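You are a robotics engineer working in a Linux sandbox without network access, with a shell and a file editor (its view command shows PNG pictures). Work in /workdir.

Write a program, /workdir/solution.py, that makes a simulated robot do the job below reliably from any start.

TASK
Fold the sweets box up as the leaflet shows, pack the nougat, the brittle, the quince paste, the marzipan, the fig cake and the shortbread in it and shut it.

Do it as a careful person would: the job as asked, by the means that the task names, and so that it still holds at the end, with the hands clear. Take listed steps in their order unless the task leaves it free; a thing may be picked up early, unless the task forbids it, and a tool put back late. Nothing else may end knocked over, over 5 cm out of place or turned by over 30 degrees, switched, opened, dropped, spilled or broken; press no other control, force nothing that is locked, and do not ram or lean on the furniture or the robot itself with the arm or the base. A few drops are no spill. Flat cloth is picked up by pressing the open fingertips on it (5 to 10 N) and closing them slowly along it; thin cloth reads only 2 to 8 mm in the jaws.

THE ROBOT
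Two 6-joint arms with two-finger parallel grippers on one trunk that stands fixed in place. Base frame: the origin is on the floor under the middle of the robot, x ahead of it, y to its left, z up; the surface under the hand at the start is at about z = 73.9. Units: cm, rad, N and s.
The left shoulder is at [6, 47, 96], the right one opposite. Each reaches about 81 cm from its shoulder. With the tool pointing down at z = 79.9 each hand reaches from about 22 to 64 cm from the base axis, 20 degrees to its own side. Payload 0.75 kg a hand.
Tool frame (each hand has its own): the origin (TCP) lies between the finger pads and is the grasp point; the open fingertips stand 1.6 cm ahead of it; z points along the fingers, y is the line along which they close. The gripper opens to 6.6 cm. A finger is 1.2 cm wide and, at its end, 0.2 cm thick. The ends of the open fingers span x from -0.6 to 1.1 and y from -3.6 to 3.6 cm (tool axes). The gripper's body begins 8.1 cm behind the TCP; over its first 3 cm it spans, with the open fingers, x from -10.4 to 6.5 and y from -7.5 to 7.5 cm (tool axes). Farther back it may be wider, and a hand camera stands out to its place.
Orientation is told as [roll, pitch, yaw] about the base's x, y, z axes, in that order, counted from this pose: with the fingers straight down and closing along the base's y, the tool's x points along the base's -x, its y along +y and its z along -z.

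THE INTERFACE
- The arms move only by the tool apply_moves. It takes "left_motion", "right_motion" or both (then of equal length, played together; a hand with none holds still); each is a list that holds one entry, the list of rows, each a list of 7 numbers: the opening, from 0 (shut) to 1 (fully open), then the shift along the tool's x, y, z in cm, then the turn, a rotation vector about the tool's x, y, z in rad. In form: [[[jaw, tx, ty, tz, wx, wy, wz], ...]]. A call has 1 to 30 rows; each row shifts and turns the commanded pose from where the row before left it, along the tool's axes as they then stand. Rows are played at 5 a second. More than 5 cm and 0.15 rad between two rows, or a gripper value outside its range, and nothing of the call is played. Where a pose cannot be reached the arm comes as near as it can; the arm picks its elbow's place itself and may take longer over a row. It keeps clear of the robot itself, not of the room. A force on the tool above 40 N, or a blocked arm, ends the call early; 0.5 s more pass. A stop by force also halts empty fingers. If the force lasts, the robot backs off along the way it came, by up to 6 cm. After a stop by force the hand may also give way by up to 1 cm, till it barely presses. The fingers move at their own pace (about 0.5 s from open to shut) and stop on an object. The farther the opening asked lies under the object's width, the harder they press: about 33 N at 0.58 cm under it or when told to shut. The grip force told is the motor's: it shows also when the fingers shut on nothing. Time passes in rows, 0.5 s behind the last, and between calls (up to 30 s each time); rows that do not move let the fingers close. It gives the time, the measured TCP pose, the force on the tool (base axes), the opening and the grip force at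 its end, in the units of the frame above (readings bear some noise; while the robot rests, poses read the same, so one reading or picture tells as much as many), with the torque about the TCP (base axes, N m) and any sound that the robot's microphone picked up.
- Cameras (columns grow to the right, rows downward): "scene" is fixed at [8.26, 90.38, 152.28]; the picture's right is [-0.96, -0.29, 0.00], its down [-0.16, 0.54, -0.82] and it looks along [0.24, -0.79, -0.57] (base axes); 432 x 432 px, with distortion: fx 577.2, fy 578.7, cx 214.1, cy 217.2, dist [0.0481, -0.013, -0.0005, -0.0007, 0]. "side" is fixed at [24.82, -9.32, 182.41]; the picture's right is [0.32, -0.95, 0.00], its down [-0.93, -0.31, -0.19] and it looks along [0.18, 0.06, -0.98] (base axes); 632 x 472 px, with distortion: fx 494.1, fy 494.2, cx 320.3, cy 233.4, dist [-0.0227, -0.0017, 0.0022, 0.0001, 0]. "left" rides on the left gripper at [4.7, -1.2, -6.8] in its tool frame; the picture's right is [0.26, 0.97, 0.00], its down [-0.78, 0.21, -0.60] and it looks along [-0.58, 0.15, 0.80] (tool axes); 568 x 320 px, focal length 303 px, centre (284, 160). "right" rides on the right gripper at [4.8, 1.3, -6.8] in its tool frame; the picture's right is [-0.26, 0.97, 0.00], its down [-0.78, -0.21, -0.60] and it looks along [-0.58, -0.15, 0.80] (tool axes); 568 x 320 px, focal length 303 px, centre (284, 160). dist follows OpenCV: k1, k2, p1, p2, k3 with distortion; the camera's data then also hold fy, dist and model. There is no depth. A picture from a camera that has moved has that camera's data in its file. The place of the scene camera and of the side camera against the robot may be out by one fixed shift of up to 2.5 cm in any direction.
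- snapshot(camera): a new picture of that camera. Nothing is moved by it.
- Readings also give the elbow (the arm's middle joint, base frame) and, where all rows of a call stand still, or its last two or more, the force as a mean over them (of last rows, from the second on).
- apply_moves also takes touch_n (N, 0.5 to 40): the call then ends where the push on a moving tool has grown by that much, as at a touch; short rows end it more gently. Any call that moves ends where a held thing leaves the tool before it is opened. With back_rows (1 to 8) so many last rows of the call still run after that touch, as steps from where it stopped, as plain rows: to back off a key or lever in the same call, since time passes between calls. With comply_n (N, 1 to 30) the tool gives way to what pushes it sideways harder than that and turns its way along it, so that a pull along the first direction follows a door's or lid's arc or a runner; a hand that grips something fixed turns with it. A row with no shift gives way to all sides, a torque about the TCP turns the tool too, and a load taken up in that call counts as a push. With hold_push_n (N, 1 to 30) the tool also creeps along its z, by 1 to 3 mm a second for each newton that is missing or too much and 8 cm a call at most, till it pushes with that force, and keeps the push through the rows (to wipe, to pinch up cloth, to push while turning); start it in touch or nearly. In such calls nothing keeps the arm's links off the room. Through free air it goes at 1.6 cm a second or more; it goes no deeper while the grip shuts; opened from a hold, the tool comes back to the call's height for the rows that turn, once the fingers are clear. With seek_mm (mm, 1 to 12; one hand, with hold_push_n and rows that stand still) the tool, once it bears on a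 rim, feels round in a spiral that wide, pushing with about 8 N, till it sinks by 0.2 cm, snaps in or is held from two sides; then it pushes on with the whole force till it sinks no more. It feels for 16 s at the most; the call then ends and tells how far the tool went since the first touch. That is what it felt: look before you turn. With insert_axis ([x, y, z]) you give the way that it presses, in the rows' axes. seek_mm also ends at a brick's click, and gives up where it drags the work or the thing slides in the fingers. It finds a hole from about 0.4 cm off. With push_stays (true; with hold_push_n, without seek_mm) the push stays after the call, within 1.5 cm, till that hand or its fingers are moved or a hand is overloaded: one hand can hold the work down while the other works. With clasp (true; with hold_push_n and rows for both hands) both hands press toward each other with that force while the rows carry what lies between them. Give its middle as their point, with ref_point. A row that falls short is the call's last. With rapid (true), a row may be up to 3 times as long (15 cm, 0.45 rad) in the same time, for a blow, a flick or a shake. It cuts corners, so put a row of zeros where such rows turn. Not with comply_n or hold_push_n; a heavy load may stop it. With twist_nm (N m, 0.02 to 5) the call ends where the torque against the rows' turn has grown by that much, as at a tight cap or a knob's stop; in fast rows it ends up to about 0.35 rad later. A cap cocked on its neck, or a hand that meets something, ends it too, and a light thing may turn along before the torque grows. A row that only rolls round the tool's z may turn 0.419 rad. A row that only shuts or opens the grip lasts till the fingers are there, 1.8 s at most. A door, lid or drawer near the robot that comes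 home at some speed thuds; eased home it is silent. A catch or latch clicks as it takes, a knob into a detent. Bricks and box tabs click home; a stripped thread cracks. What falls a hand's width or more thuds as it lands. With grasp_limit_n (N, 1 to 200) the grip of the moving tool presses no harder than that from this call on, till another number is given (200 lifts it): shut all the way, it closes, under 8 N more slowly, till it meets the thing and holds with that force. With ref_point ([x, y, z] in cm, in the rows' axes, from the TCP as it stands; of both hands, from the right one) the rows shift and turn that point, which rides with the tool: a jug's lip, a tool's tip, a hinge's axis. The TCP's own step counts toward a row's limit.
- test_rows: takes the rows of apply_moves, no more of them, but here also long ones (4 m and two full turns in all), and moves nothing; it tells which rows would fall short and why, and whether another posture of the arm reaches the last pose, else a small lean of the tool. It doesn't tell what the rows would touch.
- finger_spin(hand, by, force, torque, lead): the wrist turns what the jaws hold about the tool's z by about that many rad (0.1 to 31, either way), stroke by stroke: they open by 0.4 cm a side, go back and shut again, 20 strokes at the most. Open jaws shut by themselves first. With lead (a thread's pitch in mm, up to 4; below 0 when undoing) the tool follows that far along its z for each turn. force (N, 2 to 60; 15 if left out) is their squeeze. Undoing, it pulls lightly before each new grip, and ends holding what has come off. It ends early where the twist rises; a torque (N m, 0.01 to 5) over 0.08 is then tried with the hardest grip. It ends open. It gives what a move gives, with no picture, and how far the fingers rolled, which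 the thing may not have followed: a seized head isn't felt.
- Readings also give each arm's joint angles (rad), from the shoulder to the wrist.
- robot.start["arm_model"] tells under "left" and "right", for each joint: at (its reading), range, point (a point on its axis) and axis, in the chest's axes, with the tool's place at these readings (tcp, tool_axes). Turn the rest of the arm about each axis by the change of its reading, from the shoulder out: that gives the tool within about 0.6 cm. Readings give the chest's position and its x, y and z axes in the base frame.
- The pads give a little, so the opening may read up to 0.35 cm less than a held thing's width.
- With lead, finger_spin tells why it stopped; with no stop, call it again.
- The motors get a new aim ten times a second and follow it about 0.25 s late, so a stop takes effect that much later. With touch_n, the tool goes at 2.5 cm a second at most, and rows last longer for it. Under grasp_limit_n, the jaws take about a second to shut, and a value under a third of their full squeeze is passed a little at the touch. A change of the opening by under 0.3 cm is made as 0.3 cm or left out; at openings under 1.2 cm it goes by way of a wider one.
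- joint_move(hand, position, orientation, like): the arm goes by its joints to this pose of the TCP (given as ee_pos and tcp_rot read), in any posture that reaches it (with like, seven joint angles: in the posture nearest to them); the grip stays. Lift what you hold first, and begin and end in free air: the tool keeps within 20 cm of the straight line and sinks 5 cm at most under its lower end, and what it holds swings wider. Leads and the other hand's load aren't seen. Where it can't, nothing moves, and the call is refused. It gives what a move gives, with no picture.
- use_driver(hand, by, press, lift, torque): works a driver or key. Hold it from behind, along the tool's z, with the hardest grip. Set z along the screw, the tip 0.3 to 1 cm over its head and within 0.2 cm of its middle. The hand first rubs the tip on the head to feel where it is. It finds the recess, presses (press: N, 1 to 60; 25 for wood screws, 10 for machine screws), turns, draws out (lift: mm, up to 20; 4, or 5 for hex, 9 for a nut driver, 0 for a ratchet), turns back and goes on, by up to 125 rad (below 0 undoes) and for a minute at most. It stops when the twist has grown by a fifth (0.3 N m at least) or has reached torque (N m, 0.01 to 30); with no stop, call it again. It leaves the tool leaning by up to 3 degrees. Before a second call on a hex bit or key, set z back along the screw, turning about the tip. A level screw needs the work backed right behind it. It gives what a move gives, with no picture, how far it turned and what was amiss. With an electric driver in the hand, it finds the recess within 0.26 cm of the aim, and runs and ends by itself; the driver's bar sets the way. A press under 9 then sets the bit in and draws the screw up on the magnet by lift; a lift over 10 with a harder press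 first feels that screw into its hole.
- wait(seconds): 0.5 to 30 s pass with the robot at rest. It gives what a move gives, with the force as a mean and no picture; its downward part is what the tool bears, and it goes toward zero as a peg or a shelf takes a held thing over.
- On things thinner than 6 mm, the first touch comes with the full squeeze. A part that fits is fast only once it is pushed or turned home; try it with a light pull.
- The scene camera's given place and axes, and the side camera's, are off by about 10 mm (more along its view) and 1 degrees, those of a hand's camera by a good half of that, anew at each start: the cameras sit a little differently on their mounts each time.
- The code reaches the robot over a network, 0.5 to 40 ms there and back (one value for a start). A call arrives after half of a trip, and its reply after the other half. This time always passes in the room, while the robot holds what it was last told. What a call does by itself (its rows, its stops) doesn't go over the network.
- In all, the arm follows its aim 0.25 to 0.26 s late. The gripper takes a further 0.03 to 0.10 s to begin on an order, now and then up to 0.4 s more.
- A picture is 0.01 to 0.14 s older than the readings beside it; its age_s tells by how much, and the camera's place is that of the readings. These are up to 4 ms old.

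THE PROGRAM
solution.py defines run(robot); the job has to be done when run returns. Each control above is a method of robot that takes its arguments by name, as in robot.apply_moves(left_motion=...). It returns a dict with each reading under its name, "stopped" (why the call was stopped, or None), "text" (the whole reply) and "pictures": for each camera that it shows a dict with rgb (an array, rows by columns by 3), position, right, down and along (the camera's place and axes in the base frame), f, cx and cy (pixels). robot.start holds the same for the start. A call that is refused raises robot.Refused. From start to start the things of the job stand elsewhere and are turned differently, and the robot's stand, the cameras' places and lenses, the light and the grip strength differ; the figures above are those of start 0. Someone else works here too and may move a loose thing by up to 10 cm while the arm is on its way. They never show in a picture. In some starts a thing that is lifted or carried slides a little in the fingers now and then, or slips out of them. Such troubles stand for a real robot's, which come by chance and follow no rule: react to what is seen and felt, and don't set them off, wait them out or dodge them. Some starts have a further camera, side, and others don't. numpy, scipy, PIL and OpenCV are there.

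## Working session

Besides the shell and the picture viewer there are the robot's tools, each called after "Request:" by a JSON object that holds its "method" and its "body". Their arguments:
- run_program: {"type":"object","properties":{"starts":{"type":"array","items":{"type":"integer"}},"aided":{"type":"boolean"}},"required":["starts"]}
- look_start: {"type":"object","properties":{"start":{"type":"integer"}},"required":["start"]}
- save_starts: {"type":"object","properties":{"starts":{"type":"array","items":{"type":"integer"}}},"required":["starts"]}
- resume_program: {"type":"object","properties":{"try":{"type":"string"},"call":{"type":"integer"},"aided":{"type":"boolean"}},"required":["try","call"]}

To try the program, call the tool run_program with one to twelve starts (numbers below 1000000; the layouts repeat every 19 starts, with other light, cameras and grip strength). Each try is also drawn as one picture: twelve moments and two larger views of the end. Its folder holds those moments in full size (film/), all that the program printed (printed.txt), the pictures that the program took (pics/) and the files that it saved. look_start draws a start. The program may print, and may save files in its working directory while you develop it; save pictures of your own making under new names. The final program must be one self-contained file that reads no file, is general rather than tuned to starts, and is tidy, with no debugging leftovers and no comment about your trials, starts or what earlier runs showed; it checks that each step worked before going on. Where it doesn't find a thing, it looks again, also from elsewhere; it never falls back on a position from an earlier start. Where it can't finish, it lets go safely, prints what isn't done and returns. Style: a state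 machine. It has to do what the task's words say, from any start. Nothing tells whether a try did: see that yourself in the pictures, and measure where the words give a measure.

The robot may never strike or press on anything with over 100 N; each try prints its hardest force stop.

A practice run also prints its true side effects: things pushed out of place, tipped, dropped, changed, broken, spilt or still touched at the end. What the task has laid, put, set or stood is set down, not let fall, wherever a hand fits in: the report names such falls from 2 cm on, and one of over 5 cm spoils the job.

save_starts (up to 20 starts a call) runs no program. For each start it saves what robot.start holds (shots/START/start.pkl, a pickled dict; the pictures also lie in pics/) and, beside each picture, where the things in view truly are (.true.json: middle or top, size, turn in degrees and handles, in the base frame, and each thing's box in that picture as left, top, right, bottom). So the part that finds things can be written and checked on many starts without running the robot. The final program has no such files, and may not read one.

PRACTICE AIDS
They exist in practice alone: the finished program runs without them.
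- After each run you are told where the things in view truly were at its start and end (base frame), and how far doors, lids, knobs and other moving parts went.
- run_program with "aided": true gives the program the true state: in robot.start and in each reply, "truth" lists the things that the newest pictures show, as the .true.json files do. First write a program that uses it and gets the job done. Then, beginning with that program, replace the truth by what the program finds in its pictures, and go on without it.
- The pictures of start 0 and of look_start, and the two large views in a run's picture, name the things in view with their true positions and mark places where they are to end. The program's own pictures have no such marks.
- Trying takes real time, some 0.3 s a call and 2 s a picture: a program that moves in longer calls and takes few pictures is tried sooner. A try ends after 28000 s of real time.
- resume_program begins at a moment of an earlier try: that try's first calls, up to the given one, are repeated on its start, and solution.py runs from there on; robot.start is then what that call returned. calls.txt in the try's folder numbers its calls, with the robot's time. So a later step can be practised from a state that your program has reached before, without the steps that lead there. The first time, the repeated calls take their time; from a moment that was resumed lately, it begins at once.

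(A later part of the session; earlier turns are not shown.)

Request:
{"method": "run_program", "body": {"starts": [1035,1036,1037,1038,1039,1040,1041,1042,1043,1044,1045,1046]}}

```text
start 1035: the program ran to its end; ended at 939 s after 603 calls; force stops 0; side effects: none; picture: runs/114_start1035/film.png
truly, at the start (base frame, cm): sweets box middle [41.0, -16.4, 74.0], turned -148.0 degrees; nougat middle [29.5, 9.2, 74.8], turned -5.0 degrees; sweets box inside top [41.1, -16.6, 74.2], turned -148.0 degrees; brittle middle [31.8, 23.9, 74.8], turned 0.0 degrees; quince paste middle [40.7, 10.9, 74.8], turned -8.0 degrees; marzipan middle [41.4, 21.5, 74.8], turned 0.0 degrees; fig cake middle [53.0, 8.3, 74.8], turned -25.0 degrees; shortbread middle [49.1, 17.0, 74.8], turned 14.0 degrees; sweets box front wall middle [34.3, -5.7, 74.0], turned to -0.0 degrees (shut 90.0, open 0.0); sweets box right front ear middle [23.6, -12.2, 74.0], turned to -0.0 degrees (shut 90.0, open 0.0); sweets box right side middle [30.2, -23.1, 74.0], turned to 0.0 degrees (shut 90.0, open 0.0); sweets box wall top middle [32.9, -3.3, 74.0], turned to -0.0 degrees (shut 90.0, open 0.0); sweets box inner wall middle [31.4, -1.0, 74.0], turned to 0.0 degrees (shut 90.0, open 0.0); sweets box left front ear middle [45.0, 1.0, 74.0], turned to -0.0 degrees (shut 90.0, open 0.0); sweets box left side middle [51.7, -9.8, 74.0], turned to 0.0 degrees (shut 90.0, open 0.0); sweets box back wall middle [47.6, -27.2, 74.0], turned to -0.0 degrees (shut 90.0, open 0.0)
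truly, at the end (base frame, cm): sweets box middle [32.6, -15.1, 74.0], turned -166.0 degrees; nougat middle [28.5, -20.0, 75.1], turned -76.0 degrees; sweets box inside top [32.7, -15.3, 74.2], turned -166.0 degrees; brittle middle [33.1, -18.4, 75.1], turned -76.0 degrees; quince paste middle [37.8, -16.4, 75.1], turned -75.0 degrees; marzipan middle [31.0, -10.8, 75.1], turned -73.0 degrees; fig cake middle [36.0, -9.6, 75.1], turned -76.0 degrees; shortbread middle [26.1, -11.8, 75.1], turned -75.0 degrees; sweets box right back ear middle [27.9, -26.4, 76.5], turned to 91.2 degrees (shut 90.0, open 0.0); sweets box back wall middle [35.2, -25.0, 76.5], turned to 87.6 degrees (shut 90.0, open 0.0); sweets box left back ear middle [42.2, -22.7, 76.5], turned to 91.2 degrees (shut 90.0, open 0.0); sweets box lid middle [32.8, -15.8, 78.9], turned to 92.4 degrees (shut 90.0, open 0.0); sweets box right lid wing middle [23.4, -17.9, 77.0], turned to 93.3 degrees (shut 90.0, open 0.0); sweets box right side middle [22.8, -17.6, 76.5], turned to 89.5 degrees (shut 90.0, open 0.0); sweets box left lid wing middle [42.0, -13.1, 77.0], turned to 93.5 degrees (shut 90.0, open 0.0); sweets box left side middle [42.5, -12.6, 76.5], turned to 89.5 degrees (shut 90.0, open 0.0)
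truly, parts that move: sweets box front wall turns from 90 (shut) to 0 (open) degrees: -0 at the start, -1.9 to 90.8 on the way, 89.4 at the end; sweets box right front ear turns from 90 (shut) to 0 (open) degrees: -0 at the start, -2.4 to 153.4 on the way, 89.6 at the end; sweets box right side turns from 90 (shut) to 0 (open) degrees: 0 at the start, 0 to 136 on the way, 89.5 at the end; sweets box wall top turns from 90 (shut) to 0 (open) degrees: -0 at the start, -0.2 to 94.8 on the way, 92.2 at the end; sweets box inner wall turns from 90 (shut) to 0 (open) degrees: 0 at the start, 0 to 126.2 on the way, 87 at the end; sweets box left front ear turns from 90 (shut) to 0 (open) degrees: -0 at the start, -2.3 to 148.8 on the way, 89.6 at the end; sweets box left side turns from 90 (shut) to 0 (open) degrees: 0 at the start, 0 to 136 on the way, 89.5 at the end; sweets box back wall turns from 90 (shut) to 0 (open) degrees: -0 at the start, -1.7 to 90.6 on the way, 87.6 at the end

start 1036: the program ran to its end; ended at 975 s after 650 calls; force stops 0; side effects: none; picture: runs/114_start1036/film.png
truly, at the start (base frame, cm): sweets box middle [39.3, -22.1, 74.0], turned 166.0 degrees; nougat middle [32.8, 9.3, 74.8], turned -35.0 degrees; sweets box inside top [39.2, -22.3, 74.2], turned 166.0 degrees; brittle middle [27.6, 20.7, 74.8], turned -6.0 degrees; quince paste middle [43.5, 3.6, 74.8], turned 6.0 degrees; marzipan middle [41.7, 22.5, 74.8], turned -1.0 degrees; fig cake middle [57.2, 4.6, 74.8], turned 5.0 degrees; shortbread middle [52.9, 17.3, 74.8], turned -3.0 degrees; sweets box right front ear middle [30.1, -6.7, 74.0], turned to -0.0 degrees (shut 90.0, open 0.0); sweets box front wall middle [42.3, -9.9, 74.0], turned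 to -0.0 degrees (shut 90.0, open 0.0); sweets box wall top middle [43.0, -7.2, 74.0], turned to -0.0 degrees (shut 90.0, open 0.0); sweets box right side middle [27.0, -19.1, 74.0], turned to 0.0 degrees (shut 90.0, open 0.0); sweets box inner wall middle [43.7, -4.5, 74.0], turned to 0.0 degrees (shut 90.0, open 0.0); sweets box left front ear middle [54.6, -12.8, 74.0], turned to -0.0 degrees (shut 90.0, open 0.0); sweets box right back ear middle [24.0, -31.3, 74.0], turned to 0.0 degrees (shut 90.0, open 0.0); sweets box left side middle [51.5, -25.2, 74.0], turned to 0.0 degrees (shut 90.0, open 0.0)
truly, at the end (base frame, cm): sweets box middle [32.7, -13.7, 74.0], turned -161.0 degrees; nougat middle [29.0, -18.6, 75.1], turned -68.0 degrees; sweets box inside top [32.8, -13.9, 74.2], turned -161.0 degrees; brittle middle [33.5, -16.6, 75.1], turned -74.0 degrees; quince paste middle [43.0, 0.8, 74.8], turned -1.0 degrees; marzipan middle [41.7, 22.5, 74.8], turned -1.0 degrees; fig cake middle [57.2, 4.6, 74.8], turned 5.0 degrees; shortbread middle [52.9, 17.3, 74.8], turned -3.0 degrees; sweets box lid flap middle [42.9, -43.2, 86.4], turned to 67.9 degrees (shut 90.0, open 0.0); sweets box right lid wing middle [31.0, -38.2, 81.2], turned to 91.5 degrees (shut 90.0, open 0.0); sweets box lid middle [40.3, -35.7, 79.4], turned to 27.1 degrees (shut 90.0, open 0.0); sweets box left lid wing middle [49.1, -31.9, 81.2], turned to 94.4 degrees (shut 90.0, open 0.0); sweets box right back ear middle [28.9, -25.3, 76.5], turned to 91.5 degrees (shut 90.0, open 0.0); sweets box back wall middle [36.8, -25.6, 74.2], turned to 4.0 degrees (shut 90.0, open 0.0); sweets box left back ear middle [42.8, -20.5, 76.4], turned to 91.5 degrees (shut 90.0, open 0.0); sweets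 box right side middle [23.1, -17.0, 76.5], turned to 89.6 degrees (shut 90.0, open 0.0)
truly, parts that move: sweets box right front ear turns from 90 (shut) to 0 (open) degrees: -0 at the start, -1.7 to 153 on the way, 89.6 at the end; sweets box front wall turns from 90 (shut) to 0 (open) degrees: -0 at the start, -0.8 to 90.6 on the way, 89.4 at the end; sweets box wall top turns from 90 (shut) to 0 (open) degrees: -0 at the start, -0.2 to 94.5 on the way, 92.5 at the end; sweets box right side turns from 90 (shut) to 0 (open) degrees: 0 at the start, 0 to 135.6 on the way, 89.6 at the end; sweets box inner wall turns from 90 (shut) to 0 (open) degrees: 0 at the start, 0 to 126.9 on the way, 86.7 at the end; sweets box left front ear turns from 90 (shut) to 0 (open) degrees: -0 at the start, -1.1 to 150.6 on the way, 89.6 at the end; sweets box right back ear turns from 90 (shut) to 0 (open) degrees: 0 at the start, -2.5 to 164.3 on the way, 91.5 at the end; sweets box left side turns from 90 (shut) to 0 (open) degrees: 0 at the start, 0 to 134.7 on the way, 91 at the end
pack quince paste: the quince paste is not in the fingers
pack quince paste: the quince paste is not in its place
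pack quince paste: the quince paste is not in the fingers
pack quince paste: the quince paste is not in its place
Not done: pack quince paste, pack marzipan, pack fig cake, pack shortbread, shut, check

start 1037: the program ran to its end; ended at 944 s after 606 calls; force stops 0; side effects: none; picture: runs/114_start1037/film.png
truly, at the start (base frame, cm): sweets box middle [43.2, -22.4, 74.0], turned 167.0 degrees; nougat middle [34.8, 7.4, 74.8], turned 17.0 degrees; sweets box inside top [43.2, -22.6, 74.2], turned 167.0 degrees; brittle middle [33.7, 17.9, 74.8], turned -10.0 degrees; quince paste middle [47.7, 9.6, 74.8], turned -9.0 degrees; marzipan middle [45.9, 20.5, 74.8], turned 16.0 degrees; fig cake middle [57.8, 1.8, 74.8], turned -29.0 degrees; shortbread middle [58.5, 17.5, 74.8], turned 28.0 degrees; sweets box inner wall middle [47.4, -4.7, 74.0], turned to 0.0 degrees (shut 90.0, open 0.0); sweets box right front ear middle [33.9, -7.1, 74.0], turned to -0.0 degrees (shut 90.0, open 0.0); sweets box right side middle [30.9, -19.5, 74.0], turned to 0.0 degrees (shut 90.0, open 0.0); sweets box wall top middle [46.7, -7.4, 74.0], turned to -0.0 degrees (shut 90.0, open 0.0); sweets box front wall middle [46.1, -10.1, 74.0], turned to -0.0 degrees (shut 90.0, open 0.0); sweets box right back ear middle [28.1, -31.8, 74.0], turned to 0.0 degrees (shut 90.0, open 0.0); sweets box back wall middle [40.4, -34.7, 74.0], turned to -0.0 degrees (shut 90.0, open 0.0); sweets box left front ear middle [58.4, -12.8, 74.0], turned to -0.0 degrees (shut 90.0, open 0.0)
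truly, at the end (base frame, cm): sweets box middle [32.5, -14.7, 74.0], turned -166.0 degrees; nougat middle [28.3, -19.4, 75.1], turned -74.0 degrees; sweets box inside top [32.5, -14.9, 74.2], turned -166.0 degrees; brittle middle [33.0, -18.3, 75.1], turned -75.0 degrees; quince paste middle [37.8, -15.9, 75.1], turned -76.0 degrees; marzipan middle [31.2, -9.7, 75.1], turned -76.0 degrees; fig cake middle [36.2, -8.7, 75.1], turned -77.0 degrees; shortbread middle [26.1, -10.9, 75.1], turned -76.0 degrees; sweets box right back ear middle [27.7, -26.1, 76.5], turned to 89.6 degrees (shut 90.0, open 0.0); sweets box back wall middle [35.0, -24.7, 76.5], turned to 87.4 degrees (shut 90.0, open 0.0); sweets box left back ear middle [42.1, -22.5, 76.5], turned to 89.4 degrees (shut 90.0, open 0.0); sweets box lid middle [32.7, -15.4, 78.9], turned to 92.6 degrees (shut 90.0, open 0.0); sweets box right lid wing middle [23.2, -17.5, 77.0], turned to 90.8 degrees (shut 90.0, open 0.0); sweets box right side middle [22.6, -17.2, 76.5], turned to 89.7 degrees (shut 90.0, open 0.0); sweets box left lid wing middle [41.9, -12.8, 77.0], turned to 93.3 degrees (shut 90.0, open 0.0); sweets box left side middle [42.4, -12.3, 76.5], turned to 89.6 degrees (shut 90.0, open 0.0)
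truly, parts that move: sweets box inner wall turns from 90 (shut) to 0 (open) degrees: 0 at the start, 0 to 123.8 on the way, 86.2 at the end; sweets box right front ear turns from 90 (shut) to 0 (open) degrees: -0 at the start, -1.3 to 154.9 on the way, 89.6 at the end; sweets box right side turns from 90 (shut) to 0 (open) degrees: 0 at the start, 0 to 132.6 on the way, 89.7 at the end; sweets box wall top turns from 90 (shut) to 0 (open) degrees: -0 at the start, -0.1 to 94.9 on the way, 93 at the end; sweets box front wall turns from 90 (shut) to 0 (open) degrees: -0 at the start, -1 to 91.7 on the way, 89.4 at the end; sweets box right back ear turns from 90 (shut) to 0 (open) degrees: 0 at the start, -1.4 to 162.5 on the way, 89.6 at the end; sweets box back wall turns from 90 (shut) to 0 (open) degrees: -0 at the start, -3.6 to 90.6 on the way, 87.4 at the end; sweets box left front ear turns from 90 (shut) to 0 (open) degrees: -0 at the start, -0.2 to 153.4 on the way, 89.6 at the end

start 1038: the program ran to its end; ended at 935 s after 587 calls; force stops 0; side effects: none; picture: runs/114_start1038/film.png
truly, at the start (base frame, cm): sweets box middle [35.3, -22.0, 74.0], turned 168.0 degrees; nougat middle [31.8, 4.2, 74.8], turned -17.0 degrees; sweets box inside top [35.3, -22.2, 74.2], turned 168.0 degrees; brittle middle [30.3, 18.0, 74.8], turned 17.0 degrees; quince paste middle [42.4, 8.6, 74.8], turned 9.0 degrees; marzipan middle [41.8, 17.3, 74.8], turned 0.0 degrees; fig cake middle [51.1, 8.3, 74.8], turned -20.0 degrees; shortbread middle [48.4, 24.9, 74.8], turned 25.0 degrees; sweets box front wall middle [37.9, -9.6, 74.0], turned to -0.0 degrees (shut 90.0, open 0.0); sweets box wall top middle [38.5, -6.9, 74.0],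 turned to -0.0 degrees (shut 90.0, open 0.0); sweets box right front ear middle [25.6, -6.9, 74.0], turned to -0.0 degrees (shut 90.0, open 0.0); sweets box inner wall middle [39.1, -4.2, 74.0], turned to 0.0 degrees (shut 90.0, open 0.0); sweets box right side middle [23.0, -19.4, 74.0], turned to 0.0 degrees (shut 90.0, open 0.0); sweets box left front ear middle [50.3, -12.1, 74.0], turned to -0.0 degrees (shut 90.0, open 0.0); sweets box left side middle [47.7, -24.6, 74.0], turned to 0.0 degrees (shut 90.0, open 0.0); sweets box back wall middle [32.7, -34.4, 74.0], turned to -0.0 degrees (shut 90.0, open 0.0)
truly, at the end (base frame, cm): sweets box middle [32.6, -14.5, 74.0], turned -164.0 degrees; nougat middle [28.6, -19.2, 75.1], turned -74.0 degrees; brittle middle [33.4, -17.6, 75.1], turned -74.0 degrees; quince paste middle [38.0, -15.5, 75.1], turned -74.0 degrees; marzipan middle [31.2, -9.9, 75.1], turned -74.0 degrees; shortbread middle [26.1, -11.1, 75.1], turned -74.0 degrees; sweets box back wall middle [35.4, -24.4, 76.5], turned to 87.6 degrees (shut 90.0, open 0.0); sweets box left back ear middle [42.4, -21.8, 76.5], turned to 92.0 degrees (shut 90.0, open 0.0); sweets box lid middle [32.8, -15.2, 79.2], turned to 90.7 degrees (shut 90.0, open 0.0); sweets box right lid wing middle [23.4, -17.4, 77.3], turned to 90.5 degrees (shut 90.0, open 0.0); sweets box right side middle [22.9, -17.3, 76.5], turned to 89.5 degrees (shut 90.0, open 0.0); sweets box left lid wing middle [41.9, -12.2, 77.3], turned to 94.3 degrees (shut 90.0, open 0.0); sweets box left front ear middle [36.9, -3.0, 76.5], turned to 89.6 degrees (shut 90.0, open 0.0); sweets box left side middle [42.4, -11.7, 76.5], turned to 89.5 degrees (shut 90.0, open 0.0); sweets box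 wall top middle [29.9, -5.0, 78.9], turned to 92.4 degrees (shut 90.0, open 0.0)
truly, parts that move: sweets box front wall turns from 90 (shut) to 0 (open) degrees: -0 at the start, -0.7 to 91.6 on the way, 89.4 at the end; sweets box wall top turns from 90 (shut) to 0 (open) degrees: -0 at the start, -0.2 to 94.5 on the way, 92.4 at the end; sweets box right front ear turns from 90 (shut) to 0 (open) degrees: -0 at the start, -1.4 to 153.7 on the way, 89.6 at the end; sweets box inner wall turns from 90 (shut) to 0 (open) degrees: 0 at the start, 0 to 125.4 on the way, 86.7 at the end; sweets box right side turns from 90 (shut) to 0 (open) degrees: 0 at the start, 0 to 134.6 on the way, 89.5 at the end; sweets box left front ear turns from 90 (shut) to 0 (open) degrees: -0 at the start, -0.6 to 151.9 on the way, 89.6 at the end; sweets box left side turns from 90 (shut) to 0 (open) degrees: 0 at the start, 0 to 134.3 on the way, 89.5 at the end; sweets box back wall turns from 90 (shut) to 0 (open) degrees: -0 at the start, -2.6 to 90.6 on the way, 87.6 at the end

start 1039: the program ran to its end; ended at 956 s after 608 calls; force stops 3, the hardest at 40 N; side effects: none; picture: runs/114_start1039/film.png
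truly, at the start (base frame, cm): sweets box middle [46.4, -21.6, 74.0], turned -178.0 degrees; nougat middle [32.8, 8.7, 74.8], turned -37.0 degrees; sweets box inside top [46.4, -21.8, 74.2], turned -178.0 degrees; brittle middle [28.1, 21.2, 74.8], turned -17.0 degrees; quince paste middle [43.9, 10.9, 74.8], turned 4.0 degrees; marzipan middle [42.1, 20.7, 74.8], turned -23.0 degrees; fig cake middle [52.3, 7.8, 74.8], turned 14.0 degrees; shortbread middle [62.1, 7.1, 74.8], turned 32.0 degrees; sweets box right front ear middle [33.4, -9.2, 74.0], turned to -0.0 degrees (shut 90.0, open 0.0); sweets box right side middle [33.8, -22.0, 74.0], turned to 0.0 degrees (shut 90.0, open 0.0); sweets box front wall middle [46.0, -9.0, 74.0], turned to -0.0 degrees (shut 90.0, open 0.0); sweets box wall top middle [46.0, -6.2, 74.0], turned to -0.0 degrees (shut 90.0, open 0.0); sweets box inner wall middle [45.9, -3.4, 74.0], turned to 0.0 degrees (shut 90.0, open 0.0); sweets box right back ear middle [34.2, -34.5, 74.0], turned to 0.0 degrees (shut 90.0, open 0.0); sweets box back wall middle [46.8, -34.2, 74.0], turned to -0.0 degrees (shut 90.0, open 0.0); sweets box left front ear middle [58.6, -8.5, 74.0], turned to -0.0 degrees (shut 90.0, open 0.0)
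truly, at the end (base frame, cm): sweets box middle [33.2, -14.5, 74.0], turned -166.0 degrees; nougat middle [29.0, -18.7, 75.1], turned -77.0 degrees; sweets box inside top [33.2, -14.7, 74.2], turned -166.0 degrees; brittle middle [33.7, -17.8, 75.1], turned -74.0 degrees; quince paste middle [38.5, -15.4, 75.1], turned -76.0 degrees; marzipan middle [32.3, -9.6, 75.1], turned -80.0 degrees; fig cake middle [37.2, -8.5, 75.1], turned -76.0 degrees; shortbread middle [26.7, -10.1, 75.1], turned 14.0 degrees; sweets box right back ear middle [28.4, -25.9, 76.5], turned to 89.5 degrees (shut 90.0, open 0.0); sweets box back wall middle [35.7, -24.5, 76.5], turned to 87.1 degrees (shut 90.0, open 0.0); sweets box left back ear middle [42.8, -22.3, 76.5], turned to 89.4 degrees (shut 90.0, open 0.0); sweets box lid middle [33.4, -15.3, 79.6], turned to 88.8 degrees (shut 90.0, open 0.0); sweets box right lid wing middle [24.0, -17.1, 77.7], turned to 93.6 degrees (shut 90.0, open 0.0); sweets box right side middle [23.3, -17.0, 76.5], turned to 89.4 degrees (shut 90.0, open 0.0); sweets box left lid wing middle [42.5, -12.5, 77.7], turned to 94.4 degrees (shut 90.0, open 0.0); sweets box left front ear middle [37.8, -3.2, 76.5], turned to 89.6 degrees (shut 90.0, open 0.0)
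truly, parts that move: sweets box right front ear turns from 90 (shut) to 0 (open) degrees: -0 at the start, -1.8 to 154.6 on the way, 89.6 at the end; sweets box right side turns from 90 (shut) to 0 (open) degrees: 0 at the start, 0 to 135.7 on the way, 89.4 at the end; sweets box front wall turns from 90 (shut) to 0 (open) degrees: -0 at the start, -0.7 to 90.6 on the way, 89.4 at the end; sweets box wall top turns from 90 (shut) to 0 (open) degrees: -0 at the start, -0.2 to 94.9 on the way, 92.1 at the end; sweets box inner wall turns from 90 (shut) to 0 (open) degrees: 0 at the start, 0 to 127.6 on the way, 87.1 at the end; sweets box right back ear turns from 90 (shut) to 0 (open) degrees: 0 at the start, -1.5 to 161.6 on the way, 89.5 at the end; sweets box back wall turns from 90 (shut) to 0 (open) degrees: -0 at the start, -2 to 90.6 on the way, 87.1 at the end; sweets box left front ear turns from 90 (shut) to 0 (open) degrees: -0 at the start, -1.1 to 154.6 on the way, 89.6 at the end
roll_in: apply_moves ended early: stopped in row 2 (right hand): the force on the tool passed its limit at 40 N (the readings are from after the stop); the commanded pose is now the measured one

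start 1040: the program ran to its end; ended at 972 s after 605 calls; force stops 0; side effects: none; picture: runs/114_start1040/film.png
truly, at the start (base frame, cm): sweets box middle [40.3, -16.4, 74.0], turned -177.0 degrees; nougat middle [33.1, 10.0, 74.8], turned -15.0 degrees; sweets box inside top [40.3, -16.6, 74.2], turned -177.0 degrees; brittle middle [40.0, 17.1, 74.8], turned -15.0 degrees; quince paste middle [55.3, 8.4, 74.8], turned 10.0 degrees; marzipan middle [50.1, 16.4, 74.8], turned 10.0 degrees; fig cake middle [59.5, 15.9, 74.8], turned -5.0 degrees; shortbread middle [61.7, 25.7, 74.8], turned 34.0 degrees; sweets box right side middle [27.7, -17.1, 74.0], turned to 0.0 degrees (shut 90.0, open 0.0); sweets box front wall middle [39.7, -3.8, 74.0], turned to -0.0 degrees (shut 90.0, open 0.0); sweets box wall top middle [39.6, -1.0, 74.0], turned to -0.0 degrees (shut 90.0, open 0.0); sweets box back wall middle [40.9, -29.0, 74.0], turned to -0.0 degrees (shut 90.0, open 0.0); sweets box left side middle [52.9, -15.8, 74.0], turned to 0.0 degrees (shut 90.0, open 0.0); sweets box right front ear middle [27.1, -4.3, 74.0], turned to -0.0 degrees (shut 90.0, open 0.0); sweets box inner wall middle [39.4, 1.7, 74.0], turned to 0.0 degrees (shut 90.0, open 0.0); sweets box right back ear middle [28.4, -29.6, 74.0], turned to 0.0 degrees (shut 90.0, open 0.0)
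truly, at the end (base frame, cm): sweets box middle [32.5, -14.6, 74.0], turned -166.0 degrees; nougat middle [28.6, -19.3, 75.1], turned -76.0 degrees; sweets box inside top [32.5, -14.7, 74.2], turned -166.0 degrees; brittle middle [33.1, -17.9, 75.1], turned -76.0 degrees; quince paste middle [37.9, -15.7, 75.1], turned -76.0 degrees; marzipan middle [31.3, -9.9, 75.1], turned -76.0 degrees; fig cake middle [36.2, -8.8, 75.1], turned -76.0 degrees; shortbread middle [26.2, -11.3, 75.1], turned -76.0 degrees; sweets box right back ear middle [27.7, -25.9, 76.5], turned to 90.5 degrees (shut 90.0, open 0.0); sweets box back wall middle [35.0, -24.5, 76.5], turned to 88.5 degrees (shut 90.0, open 0.0); sweets box left back ear middle [42.1, -22.3, 76.5], turned to 90.5 degrees (shut 90.0, open 0.0); sweets box lid middle [32.7, -15.2, 78.7], turned to 93.2 degrees (shut 90.0, open 0.0); sweets box right lid wing middle [23.2, -17.3, 76.7], turned to 91.4 degrees (shut 90.0, open 0.0); sweets box right side middle [22.6, -17.0, 76.5], turned to 89.7 degrees (shut 90.0, open 0.0); sweets box left lid wing middle [41.9, -12.6, 76.7], turned to 93.7 degrees (shut 90.0, open 0.0); sweets box left front ear middle [37.1, -3.3, 76.5], turned to 89.6 degrees (shut 90.0, open 0.0)
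truly, parts that move: sweets box right side turns from 90 (shut) to 0 (open) degrees: 0 at the start, 0 to 136.1 on the way, 89.7 at the end; sweets box front wall turns from 90 (shut) to 0 (open) degrees: -0 at the start, -1.3 to 90.6 on the way, 89.4 at the end; sweets box wall top turns from 90 (shut) to 0 (open) degrees: -0 at the start, -0.2 to 94.8 on the way, 93.2 at the end; sweets box back wall turns from 90 (shut) to 0 (open) degrees: -0 at the start, -2.9 to 90.6 on the way, 88.5 at the end; sweets box left side turns from 90 (shut) to 0 (open) degrees: 0 at the start, 0 to 135.6 on the way, 89.7 at the end; sweets box right front ear turns from 90 (shut) to 0 (open) degrees: -0 at the start, -2.4 to 152.6 on the way, 89.6 at the end; sweets box inner wall turns from 90 (shut) to 0 (open) degrees: 0 at the start, 0 to 126.5 on the way, 86 at the end; sweets box right back ear turns from 90 (shut) to 0 (open) degrees: 0 at the start, 0 to 163.1 on the way, 90.5 at the end

start 1041: the program ran to its end; ended at 931 s after 586 calls; force stops 0; side effects: none; picture: runs/114_start1041/film.png
truly, at the start (base frame, cm): sweets box middle [40.1, -14.5, 74.0], turned 169.0 degrees; nougat middle [31.2, 12.7, 74.8], turned -5.0 degrees; sweets box inside top [40.0, -14.7, 74.2], turned 169.0 degrees; brittle middle [36.1, 25.6, 74.8], turned 0.0 degrees; quince paste middle [43.1, 11.4, 74.8], turned -3.0 degrees; marzipan middle [44.1, 18.9, 74.8], turned -14.0 degrees; fig cake middle [51.3, 12.0, 74.8], turned -4.0 degrees; shortbread middle [56.7, 18.6, 74.8], turned -6.0 degrees; sweets box right side middle [27.7, -12.2, 74.0], turned to 0.0 degrees (shut 90.0, open 0.0); sweets box right front ear middle [30.0, 0.3, 74.0],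 turned to -0.0 degrees (shut 90.0, open 0.0); sweets box front wall middle [42.4, -2.1, 74.0], turned to -0.0 degrees (shut 90.0, open 0.0); sweets box wall top middle [42.9, 0.6, 74.0], turned to -0.0 degrees (shut 90.0, open 0.0); sweets box inner wall middle [43.4, 3.3, 74.0], turned to 0.0 degrees (shut 90.0, open 0.0); sweets box right back ear middle [25.4, -24.6, 74.0], turned to 0.0 degrees (shut 90.0, open 0.0); sweets box back wall middle [37.7, -27.0, 74.0], turned to -0.0 degrees (shut 90.0, open 0.0); sweets box left side middle [52.5, -16.9, 74.0], turned to 0.0 degrees (shut 90.0, open 0.0)
truly, at the end (base frame, cm): sweets box middle [32.8, -13.5, 74.0], turned -164.0 degrees; nougat middle [28.9, -18.0, 75.1], turned -74.0 degrees; sweets box inside top [32.8, -13.7, 74.2], turned -164.0 degrees; brittle middle [33.4, -16.7, 75.1], turned -73.0 degrees; quince paste middle [38.1, -14.5, 75.1], turned -75.0 degrees; marzipan middle [31.3, -8.6, 75.1], turned -75.0 degrees; fig cake middle [36.3, -7.6, 75.1], turned -75.0 degrees; shortbread middle [26.4, -10.0, 75.1], turned -75.0 degrees; sweets box right back ear middle [28.3, -24.9, 76.5], turned to 90.5 degrees (shut 90.0, open 0.0); sweets box back wall middle [35.5, -23.4, 76.5], turned to 87.5 degrees (shut 90.0, open 0.0); sweets box left back ear middle [42.5, -21.0, 76.5], turned to 90.6 degrees (shut 90.0, open 0.0); sweets box lid middle [33.0, -14.2, 79.0], turned to 92.3 degrees (shut 90.0, open 0.0); sweets box right lid wing middle [23.6, -16.5, 77.1], turned to 92.6 degrees (shut 90.0, open 0.0); sweets box right side middle [23.0, -16.2, 76.5], turned to 89.6 degrees (shut 90.0, open 0.0); sweets box left front ear middle [37.1, -2.1, 76.5], turned to 89.6 degrees (shut 90.0, open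 0.0); sweets box wall top middle [30.1, -4.0, 78.9], turned to 92.9 degrees (shut 90.0, open 0.0)
truly, parts that move: sweets box right side turns from 90 (shut) to 0 (open) degrees: 0 at the start, 0 to 135.6 on the way, 89.6 at the end; sweets box right front ear turns from 90 (shut) to 0 (open) degrees: -0 at the start, -1.7 to 152.7 on the way, 89.6 at the end; sweets box front wall turns from 90 (shut) to 0 (open) degrees: -0 at the start, -1.6 to 90.7 on the way, 89.4 at the end; sweets box wall top turns from 90 (shut) to 0 (open) degrees: -0 at the start, -0.2 to 94.6 on the way, 92.9 at the end; sweets box inner wall turns from 90 (shut) to 0 (open) degrees: 0 at the start, 0 to 123.9 on the way, 86.3 at the end; sweets box right back ear turns from 90 (shut) to 0 (open) degrees: 0 at the start, -2 to 161.9 on the way, 90.5 at the end; sweets box back wall turns from 90 (shut) to 0 (open) degrees: -0 at the start, -2.2 to 90.6 on the way, 87.5 at the end; sweets box left side turns from 90 (shut) to 0 (open) degrees: 0 at the start, 0 to 135.5 on the way, 89.6 at the end

start 1042: the program ran to its end; ended at 1433 s after 966 calls; force stops 5, the hardest at 41 N; side effects: none; picture: runs/114_start1042/film.png
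truly, at the start (base frame, cm): sweets box middle [38.4, -20.3, 74.0], turned -154.0 degrees; nougat middle [30.2, 6.4, 74.8], turned 17.0 degrees; sweets box inside top [38.5, -20.4, 74.2], turned -154.0 degrees; brittle middle [29.3, 17.8, 74.8], turned -11.0 degrees; quince paste middle [41.5, 8.7, 74.8], turned 14.0 degrees; marzipan middle [43.2, 23.0, 74.8], turned 5.0 degrees; fig cake middle [55.5, 5.4, 74.8], turned 12.0 degrees; shortbread middle [56.9, 17.2, 74.8], turned 31.0 degrees; sweets box front wall middle [32.9, -8.9, 74.0], turned to -0.0 degrees (shut 90.0, open 0.0); sweets box wall top middle [31.7, -6.4, 74.0], turned to -0.0 degrees (shut 90.0, open 0.0); sweets box right front ear middle [21.5, -14.4, 74.0], turned to -0.0 degrees (shut 90.0, open 0.0); sweets box inner wall middle [30.5, -4.0, 74.0], turned to 0.0 degrees (shut 90.0, open 0.0); sweets box right side middle [27.1, -25.8, 74.0], turned to 0.0 degrees (shut 90.0, open 0.0); sweets box left front ear middle [44.2, -3.3, 74.0], turned to -0.0 degrees (shut 90.0, open 0.0); sweets box left side middle [49.8, -14.7, 74.0], turned to 0.0 degrees (shut 90.0, open 0.0); sweets box back wall middle [44.0, -31.6, 74.0], turned to -0.0 degrees (shut 90.0, open 0.0)
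truly, at the end (base frame, cm): sweets box middle [32.9, -14.1, 74.0], turned -165.0 degrees; nougat middle [29.0, -18.8, 75.1], turned -77.0 degrees; sweets box inside top [33.0, -14.3, 74.2], turned -165.0 degrees; brittle middle [33.5, -17.2, 75.1], turned -76.0 degrees; quince paste middle [38.2, -15.3, 75.1], turned -77.0 degrees; marzipan middle [31.6, -9.2, 75.1], turned -77.0 degrees; fig cake middle [36.5, -8.2, 75.1], turned 14.0 degrees; shortbread middle [26.4, -10.4, 75.1], turned -76.0 degrees; sweets box right back ear middle [28.3, -25.5, 76.5], turned to 89.8 degrees (shut 90.0, open 0.0); sweets box back wall middle [35.6, -24.1, 76.5], turned to 87.5 degrees (shut 90.0, open 0.0); sweets box left back ear middle [42.6, -21.7, 76.5], turned to 89.8 degrees (shut 90.0, open 0.0); sweets box lid middle [33.1, -14.8, 78.9], turned to 92.7 degrees (shut 90.0, open 0.0); sweets box right lid wing middle [23.8, -17.0, 77.0], turned to 93.4 degrees (shut 90.0, open 0.0); sweets box right side middle [23.1, -16.7, 76.5], turned to 89.8 degrees (shut 90.0, open 0.0); sweets box left lid wing middle [42.3, -12.0, 77.0], turned to 93.2 degrees (shut 90.0, open 0.0); sweets box wall top middle [30.4, -4.6, 78.9], turned to 94.1 degrees (shut 90.0, open 0.0)
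truly, parts that move: sweets box front wall turns from 90 (shut) to 0 (open) degrees: -0 at the start, -1.4 to 91.9 on the way, 89.4 at the end; sweets box wall top turns from 90 (shut) to 0 (open) degrees: -0 at the start, -0.2 to 130.4 on the way, 94.1 at the end; sweets box right front ear turns from 90 (shut) to 0 (open) degrees: -0 at the start, -1.9 to 153.3 on the way, 89.6 at the end; sweets box inner wall turns from 90 (shut) to 0 (open) degrees: 0 at the start, 0 to 108.9 on the way, 85 at the end; sweets box right side turns from 90 (shut) to 0 (open) degrees: 0 at the start, 0 to 135.7 on the way, 89.8 at the end; sweets box left front ear turns from 90 (shut) to 0 (open) degrees: -0 at the start, -1.5 to 151.3 on the way, 89.6 at the end; sweets box left side turns from 90 (shut) to 0 (open) degrees: 0 at the start, 0 to 135.4 on the way, 89.8 at the end; sweets box back wall turns from 90 (shut) to 0 (open) degrees: -0 at the start, -2.2 to 90.5 on the way, 87.5 at the end
roll_in: the inner wall does not go down
roll_in: the front has sprung open
roll_in: apply_moves ended early: stopped in row 2 (right hand): the force on the tool passed its limit at 41 N (the readings are from after the stop); the commanded pose is now the measured one
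roll_in: apply_moves ended early: stopped in row 3 (right hand): the force on the tool passed its limit at 40 N (the readings are from after the stop); the commanded pose is now the measured one
roll_in: apply_moves ended early: stopped in row 2 (right hand): the force on the tool passed its limit at 40 N (the readings are from after the stop); the commanded pose is now the measured one
click: the tabs have not clicked

start 1043: the program ran to its end; ended at 929 s after 588 calls; force stops 0; side effects: none; picture: runs/114_start1043/film.png
truly, at the start (base frame, cm): sweets box middle [41.2, -15.1, 74.0], turned -179.0 degrees; nougat middle [28.4, 10.8, 74.8], turned 5.0 degrees; sweets box inside top [41.2, -15.3, 74.2], turned -179.0 degrees; brittle middle [29.3, 21.3, 74.8], turned -24.0 degrees; quince paste middle [39.0, 9.9, 74.8], turned -4.0 degrees; marzipan middle [40.4, 23.0, 74.8], turned -30.0 degrees; fig cake middle [56.7, 9.2, 74.8], turned 20.0 degrees; shortbread middle [48.5, 11.5, 74.8], turned 36.0 degrees; sweets box right side middle [28.6, -15.4, 74.0], turned to 0.0 degrees (shut 90.0, open 0.0); sweets box right front ear middle [28.4, -2.6, 74.0], turned to -0.0 degrees (shut 90.0, open 0.0); sweets box front wall middle [41.0, -2.5, 74.0], turned to -0.0 degrees (shut 90.0, open 0.0); sweets box wall top middle [40.9, 0.3, 74.0], turned to -0.0 degrees (shut 90.0, open 0.0); sweets box inner wall middle [40.9, 3.0, 74.0], turned to 0.0 degrees (shut 90.0, open 0.0); sweets box right back ear middle [28.8, -27.9, 74.0], turned to 0.0 degrees (shut 90.0, open 0.0); sweets box back wall middle [41.4, -27.8, 74.0], turned to -0.0 degrees (shut 90.0, open 0.0); sweets box left side middle [53.8, -14.9, 74.0], turned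 to 0.0 degrees (shut 90.0, open 0.0)
truly, at the end (base frame, cm): sweets box middle [33.2, -14.5, 74.0], turned -166.0 degrees; nougat middle [29.2, -19.2, 75.1], turned -76.0 degrees; brittle middle [33.7, -18.0, 75.1], turned -73.0 degrees; quince paste middle [38.7, -15.8, 75.1], turned -76.0 degrees; marzipan middle [32.1, -9.7, 75.1], turned -77.0 degrees; fig cake middle [36.9, -8.5, 75.1], turned -77.0 degrees; shortbread middle [26.9, -10.9, 75.1], turned -76.0 degrees; sweets box back wall middle [35.6, -24.5, 76.5], turned to 87.9 degrees (shut 90.0, open 0.0); sweets box left back ear middle [42.7, -22.1, 76.5], turned to 93.6 degrees (shut 90.0, open 0.0); sweets box lid middle [33.3, -15.2, 78.9], turned to 92.3 degrees (shut 90.0, open 0.0); sweets box right lid wing middle [24.0, -17.2, 77.0], turned to 94.4 degrees (shut 90.0, open 0.0); sweets box right side middle [23.3, -17.0, 76.5], turned to 89.7 degrees (shut 90.0, open 0.0); sweets box left front ear middle [37.8, -3.2, 76.5], turned to 89.6 degrees (shut 90.0, open 0.0); sweets box left lid wing middle [42.6, -12.5, 77.0], turned to 93.1 degrees (shut 90.0, open 0.0); sweets box wall top middle [30.8, -5.0, 78.9], turned to 93.2 degrees (shut 90.0, open 0.0); sweets box left side middle [43.0, -12.1, 76.5], turned to 89.7 degrees (shut 90.0, open 0.0)
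truly, parts that move: sweets box right side turns from 90 (shut) to 0 (open) degrees: 0 at the start, 0 to 135.1 on the way, 89.7 at the end; sweets box right front ear turns from 90 (shut) to 0 (open) degrees: -0 at the start, -1.4 to 153.5 on the way, 89.6 at the end; sweets box front wall turns from 90 (shut) to 0 (open) degrees: -0 at the start, -1.8 to 90.6 on the way, 89.4 at the end; sweets box wall top turns from 90 (shut) to 0 (open) degrees: -0 at the start, -0.2 to 95 on the way, 93.2 at the end; sweets box inner wall turns from 90 (shut) to 0 (open) degrees: 0 at the start, 0 to 123.7 on the way, 85.9 at the end; sweets box right back ear turns from 90 (shut) to 0 (open) degrees: 0 at the start, -2.5 to 163.3 on the way, 93.6 at the end; sweets box back wall turns from 90 (shut) to 0 (open) degrees: -0 at the start, -3.5 to 90.7 on the way, 87.9 at the end; sweets box left side turns from 90 (shut) to 0 (open) degrees: 0 at the start, 0 to 135.2 on the way, 89.7 at the end

start 1044: the program ran to its end; ended at 988 s after 622 calls; force stops 0; side effects: none; picture: runs/114_start1044/film.png
truly, at the start (base frame, cm): sweets box middle [47.3, -15.0, 74.0], turned -175.0 degrees; nougat middle [37.9, 11.7, 74.8], turned 15.0 degrees; sweets box inside top [47.3, -15.2, 74.2], turned -175.0 degrees; brittle middle [37.1, 22.9, 74.8], turned -5.0 degrees; quince paste middle [47.5, 10.5, 74.8], turned 2.0 degrees; marzipan middle [46.2, 19.6, 74.8], turned 1.0 degrees; fig cake middle [56.4, 9.6, 74.8], turned -12.0 degrees; shortbread middle [57.7, 17.8, 74.8], turned -24.0 degrees; sweets box right front ear middle [33.7, -3.4, 74.0], turned to -0.0 degrees (shut 90.0, open 0.0); sweets box right side middle [34.7, -16.1, 74.0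], turned to 0.0 degrees (shut 90.0, open 0.0); sweets box front wall middle [46.2, -2.4, 74.0], turned to -0.0 degrees (shut 90.0, open 0.0); sweets box wall top middle [46.0, 0.3, 74.0], turned to -0.0 degrees (shut 90.0, open 0.0); sweets box inner wall middle [45.7, 3.1, 74.0], turned to 0.0 degrees (shut 90.0, open 0.0); sweets box right back ear middle [35.8, -28.6, 74.0], turned to 0.0 degrees (shut 90.0, open 0.0); sweets box back wall middle [48.4, -27.6, 74.0], turned to -0.0 degrees (shut 90.0, open 0.0); sweets box left front ear middle [58.8, -1.2, 74.0], turned to -0.0 degrees (shut 90.0, open 0.0)
truly, at the end (base frame, cm): sweets box middle [32.7, -14.4, 74.0], turned -165.0 degrees; nougat middle [28.6, -19.5, 75.1], turned -73.0 degrees; brittle middle [33.0, -17.9, 75.1], turned -72.0 degrees; quince paste middle [38.1, -15.8, 75.1], turned -76.0 degrees; marzipan middle [31.6, -9.5, 75.1], turned -76.0 degrees; fig cake middle [36.8, -9.2, 75.1], turned -76.0 degrees; shortbread middle [26.5, -11.1, 75.1], turned -76.0 degrees; sweets box right back ear middle [28.0, -25.7, 76.5], turned to 91.7 degrees (shut 90.0, open 0.0); sweets box back wall middle [35.3, -24.3, 76.5], turned to 89.0 degrees (shut 90.0, open 0.0); sweets box left back ear middle [42.3, -21.9, 76.5], turned to 91.9 degrees (shut 90.0, open 0.0); sweets box lid middle [32.9, -15.0, 78.6], turned to 93.0 degrees (shut 90.0, open 0.0); sweets box right lid wing middle [23.6, -17.1, 76.7], turned to 94.5 degrees (shut 90.0, open 0.0); sweets box right side middle [22.9, -16.9, 76.5], turned to 89.6 degrees (shut 90.0, open 0.0); sweets box left lid wing middle [42.1, -12.3, 76.7], turned to 92.4 degrees (shut 90.0, open 0.0); sweets box left front ear middle [37.3, -3.0, 76.5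], turned to 89.6 degrees (shut 90.0, open 0.0); sweets box left side middle [42.6, -11.8, 76.5], turned to 89.5 degrees (shut 90.0, open 0.0)
truly, parts that move: sweets box right front ear turns from 90 (shut) to 0 (open) degrees: -0 at the start, -2.3 to 154.2 on the way, 89.6 at the end; sweets box right side turns from 90 (shut) to 0 (open) degrees: 0 at the start, 0 to 136 on the way, 89.6 at the end; sweets box front wall turns from 90 (shut) to 0 (open) degrees: -0 at the start, -1.4 to 90.6 on the way, 89.4 at the end; sweets box wall top turns from 90 (shut) to 0 (open) degrees: -0 at the start, -0.2 to 94.2 on the way, 92.2 at the end; sweets box inner wall turns from 90 (shut) to 0 (open) degrees: 0 at the start, 0 to 125.1 on the way, 87 at the end; sweets box right back ear turns from 90 (shut) to 0 (open) degrees: 0 at the start, -0.2 to 161.7 on the way, 91.7 at the end; sweets box back wall turns from 90 (shut) to 0 (open) degrees: -0 at the start, -1.7 to 90.6 on the way, 89 at the end; sweets box left front ear turns from 90 (shut) to 0 (open) degrees: -0 at the start, -1.5 to 150.9 on the way, 89.6 at the end

start 1045: the program ran to its end; ended at 989 s after 632 calls; force stops 0; side effects: none; picture: runs/114_start1045/film.png
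truly, at the start (base frame, cm): sweets box middle [49.6, -19.9, 74.0], turned 180.0 degrees; nougat middle [29.1, 2.4, 74.8], turned -20.0 degrees; sweets box inside top [49.6, -20.1, 74.2], turned 180.0 degrees; brittle middle [27.6, 17.9, 74.8], turned 23.0 degrees; quince paste middle [33.7, 9.6, 74.8], turned 2.0 degrees; marzipan middle [54.8, 5.8, 74.8], turned 9.0 degrees; fig cake middle [41.9, 7.6, 74.8], turned 12.0 degrees; shortbread middle [58.4, 13.4, 74.8], turned 16.0 degrees; sweets box right side middle [37.0, -19.8, 74.0], turned to 0.0 degrees (shut 90.0, open 0.0); sweets box right front ear middle [37.1, -7.1, 74.0], turned to -0.0 degrees (shut 90.0, open 0.0); sweets box inner wall middle [49.7, -1.8, 74.0], turned to 0.0 degrees (shut 90.0, open 0.0); sweets box right back ear middle [36.9, -32.4, 74.0], turned to 0.0 degrees (shut 90.0, open 0.0); sweets box wall top middle [49.7, -4.5, 74.0], turned to -0.0 degrees (shut 90.0, open 0.0); sweets box front wall middle [49.7, -7.3, 74.0], turned to -0.0 degrees (shut 90.0, open 0.0); sweets box back wall middle [49.5, -32.5, 74.0], turned to -0.0 degrees (shut 90.0, open 0.0); sweets box left side middle [62.2, -20.0, 74.0], turned to 0.0 degrees (shut 90.0, open 0.0)
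truly, at the end (base frame, cm): sweets box middle [33.2, -13.4, 74.0], turned -165.0 degrees; nougat middle [29.2, -18.5, 75.1], turned -75.0 degrees; sweets box inside top [33.3, -13.6, 74.2], turned -165.0 degrees; brittle middle [33.8, -17.5, 75.1], turned -75.0 degrees; quince paste middle [38.6, -14.9, 75.1], turned -75.0 degrees; marzipan middle [31.9, -8.8, 75.1], turned -75.0 degrees; fig cake middle [37.0, -8.0, 75.1], turned -75.0 degrees; shortbread middle [26.7, -10.3, 75.1], turned -75.0 degrees; sweets box right back ear middle [28.5, -24.8, 76.5], turned to 89.7 degrees (shut 90.0, open 0.0); sweets box back wall middle [35.8, -23.3, 76.5], turned to 87.4 degrees (shut 90.0, open 0.0); sweets box left back ear middle [42.9, -21.0, 76.5], turned to 89.6 degrees (shut 90.0, open 0.0); sweets box lid middle [33.4, -14.1, 78.9], turned to 92.6 degrees (shut 90.0, open 0.0); sweets box right lid wing middle [24.0, -16.2, 77.0], turned to 92.3 degrees (shut 90.0, open 0.0); sweets box right side middle [23.4, -16.0, 76.5], turned to 89.6 degrees (shut 90.0, open 0.0); sweets box left front ear middle [37.7, -2.0, 76.5], turned to 89.6 degrees (shut 90.0, open 0.0); sweets box wall top middle [30.7, -3.9, 78.9], turned to 92.8 degrees (shut 90.0, open 0.0)
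truly, parts that move: sweets box right side turns from 90 (shut) to 0 (open) degrees: 0 at the start, 0 to 135.5 on the way, 89.6 at the end; sweets box right front ear turns from 90 (shut) to 0 (open) degrees: -0 at the start, -1.6 to 153.7 on the way, 89.6 at the end; sweets box inner wall turns from 90 (shut) to 0 (open) degrees: 0 at the start, 0 to 127.2 on the way, 86.4 at the end; sweets box right back ear turns from 90 (shut) to 0 (open) degrees: 0 at the start, -2.1 to 162.6 on the way, 89.7 at the end; sweets box wall top turns from 90 (shut) to 0 (open) degrees: -0 at the start, -0.2 to 95 on the way, 92.8 at the end; sweets box front wall turns from 90 (shut) to 0 (open) degrees: -0 at the start, -1.5 to 90.8 on the way, 89.4 at the end; sweets box back wall turns from 90 (shut) to 0 (open) degrees: -0 at the start, -3.1 to 90.6 on the way, 87.4 at the end; sweets box left side turns from 90 (shut) to 0 (open) degrees: 0 at the start, 0 to 135.4 on the way, 89.6 at the end

start 1046: the program ran to its end; ended at 958 s after 604 calls; force stops 2, the hardest at 40 N; side effects: none; picture: runs/114_start1046/film.png
truly, at the start (base frame, cm): sweets box middle [40.7, -16.8, 74.0], turned 176.0 degrees; nougat middle [41.2, 8.7, 74.8], turned -7.0 degrees; sweets box inside top [40.7, -16.9, 74.2], turned 176.0 degrees; brittle middle [47.4, 31.9, 74.8], turned 30.0 degrees; quince paste middle [52.3, 6.7, 74.8], turned -7.0 degrees; marzipan middle [46.7, 23.5, 74.8], turned -8.0 degrees; fig cake middle [55.4, 15.0, 74.8], turned 10.0 degrees; shortbread middle [59.2, 22.9, 74.8], turned 17.0 degrees; sweets box right side middle [28.2, -15.9, 74.0], turned to 0.0 degrees (shut 90.0, open 0.0); sweets box right front ear middle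 [29.0, -3.2, 74.0], turned to -0.0 degrees (shut 90.0, open 0.0); sweets box front wall middle [41.6, -4.2, 74.0], turned to -0.0 degrees (shut 90.0, open 0.0); sweets box wall top middle [41.8, -1.4, 74.0], turned to -0.0 degrees (shut 90.0, open 0.0); sweets box inner wall middle [42.0, 1.3, 74.0], turned to 0.0 degrees (shut 90.0, open 0.0); sweets box right back ear middle [27.3, -28.4, 74.0], turned to 0.0 degrees (shut 90.0, open 0.0); sweets box back wall middle [39.9, -29.4, 74.0], turned to -0.0 degrees (shut 90.0, open 0.0); sweets box left side middle [53.3, -17.6, 74.0], turned to 0.0 degrees (shut 90.0, open 0.0)
truly, at the end (base frame, cm): sweets box middle [32.5, -14.9, 74.0], turned -165.0 degrees; nougat middle [28.1, -19.3, 75.1], turned -75.0 degrees; sweets box inside top [32.6, -15.1, 74.2], turned -165.0 degrees; quince paste middle [37.4, -15.8, 75.1], turned -75.0 degrees; marzipan middle [31.0, -9.8, 75.1], turned -77.0 degrees; fig cake middle [36.0, -8.8, 75.1], turned -75.0 degrees; shortbread middle [25.9, -11.4, 75.1], turned -75.0 degrees; sweets box right back ear middle [28.0, -26.3, 76.5], turned to 90.6 degrees (shut 90.0, open 0.0); sweets box back wall middle [35.3, -24.8, 76.5], turned to 87.5 degrees (shut 90.0, open 0.0); sweets box left back ear middle [42.3, -22.4, 76.5], turned to 90.8 degrees (shut 90.0, open 0.0); sweets box lid middle [32.7, -15.6, 79.0], turned to 92.4 degrees (shut 90.0, open 0.0); sweets box right lid wing middle [23.3, -17.8, 77.0], turned to 90.1 degrees (shut 90.0, open 0.0); sweets box right side middle [22.7, -17.6, 76.5], turned to 89.5 degrees (shut 90.0, open 0.0); sweets box left front ear middle [36.9, -3.5, 76.5], turned to 89.6 degrees (shut 90.0, open 0.0); sweets box left lid wing middle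 [41.9, -12.7, 77.0], turned to 93.5 degrees (shut 90.0, open 0.0); sweets box wall top middle [29.9, -5.4, 78.9], turned to 92.3 degrees (shut 90.0, open 0.0)
truly, parts that move: sweets box right side turns from 90 (shut) to 0 (open) degrees: 0 at the start, 0 to 135.9 on the way, 89.5 at the end; sweets box right front ear turns from 90 (shut) to 0 (open) degrees: -0 at the start, -2.2 to 153.9 on the way, 89.6 at the end; sweets box front wall turns from 90 (shut) to 0 (open) degrees: -0 at the start, -1.7 to 90.6 on the way, 89.4 at the end; sweets box wall top turns from 90 (shut) to 0 (open) degrees: -0 at the start, -0.2 to 94.2 on the way, 92.3 at the end; sweets box inner wall turns from 90 (shut) to 0 (open) degrees: 0 at the start, 0 to 126.5 on the way, 86.9 at the end; sweets box right back ear turns from 90 (shut) to 0 (open) degrees: 0 at the start, -0.7 to 163.3 on the way, 90.6 at the end; sweets box back wall turns from 90 (shut) to 0 (open) degrees: -0 at the start, -1.5 to 90.6 on the way, 87.5 at the end; sweets box left side turns from 90 (shut) to 0 (open) degrees: 0 at the start, 0 to 135.2 on the way, 89.5 at the end
roll_in: apply_moves ended early: stopped in row 3 (right hand): the force on the tool passed its limit at 40 N (the readings are from after the stop); the commanded pose is now the measured one
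```

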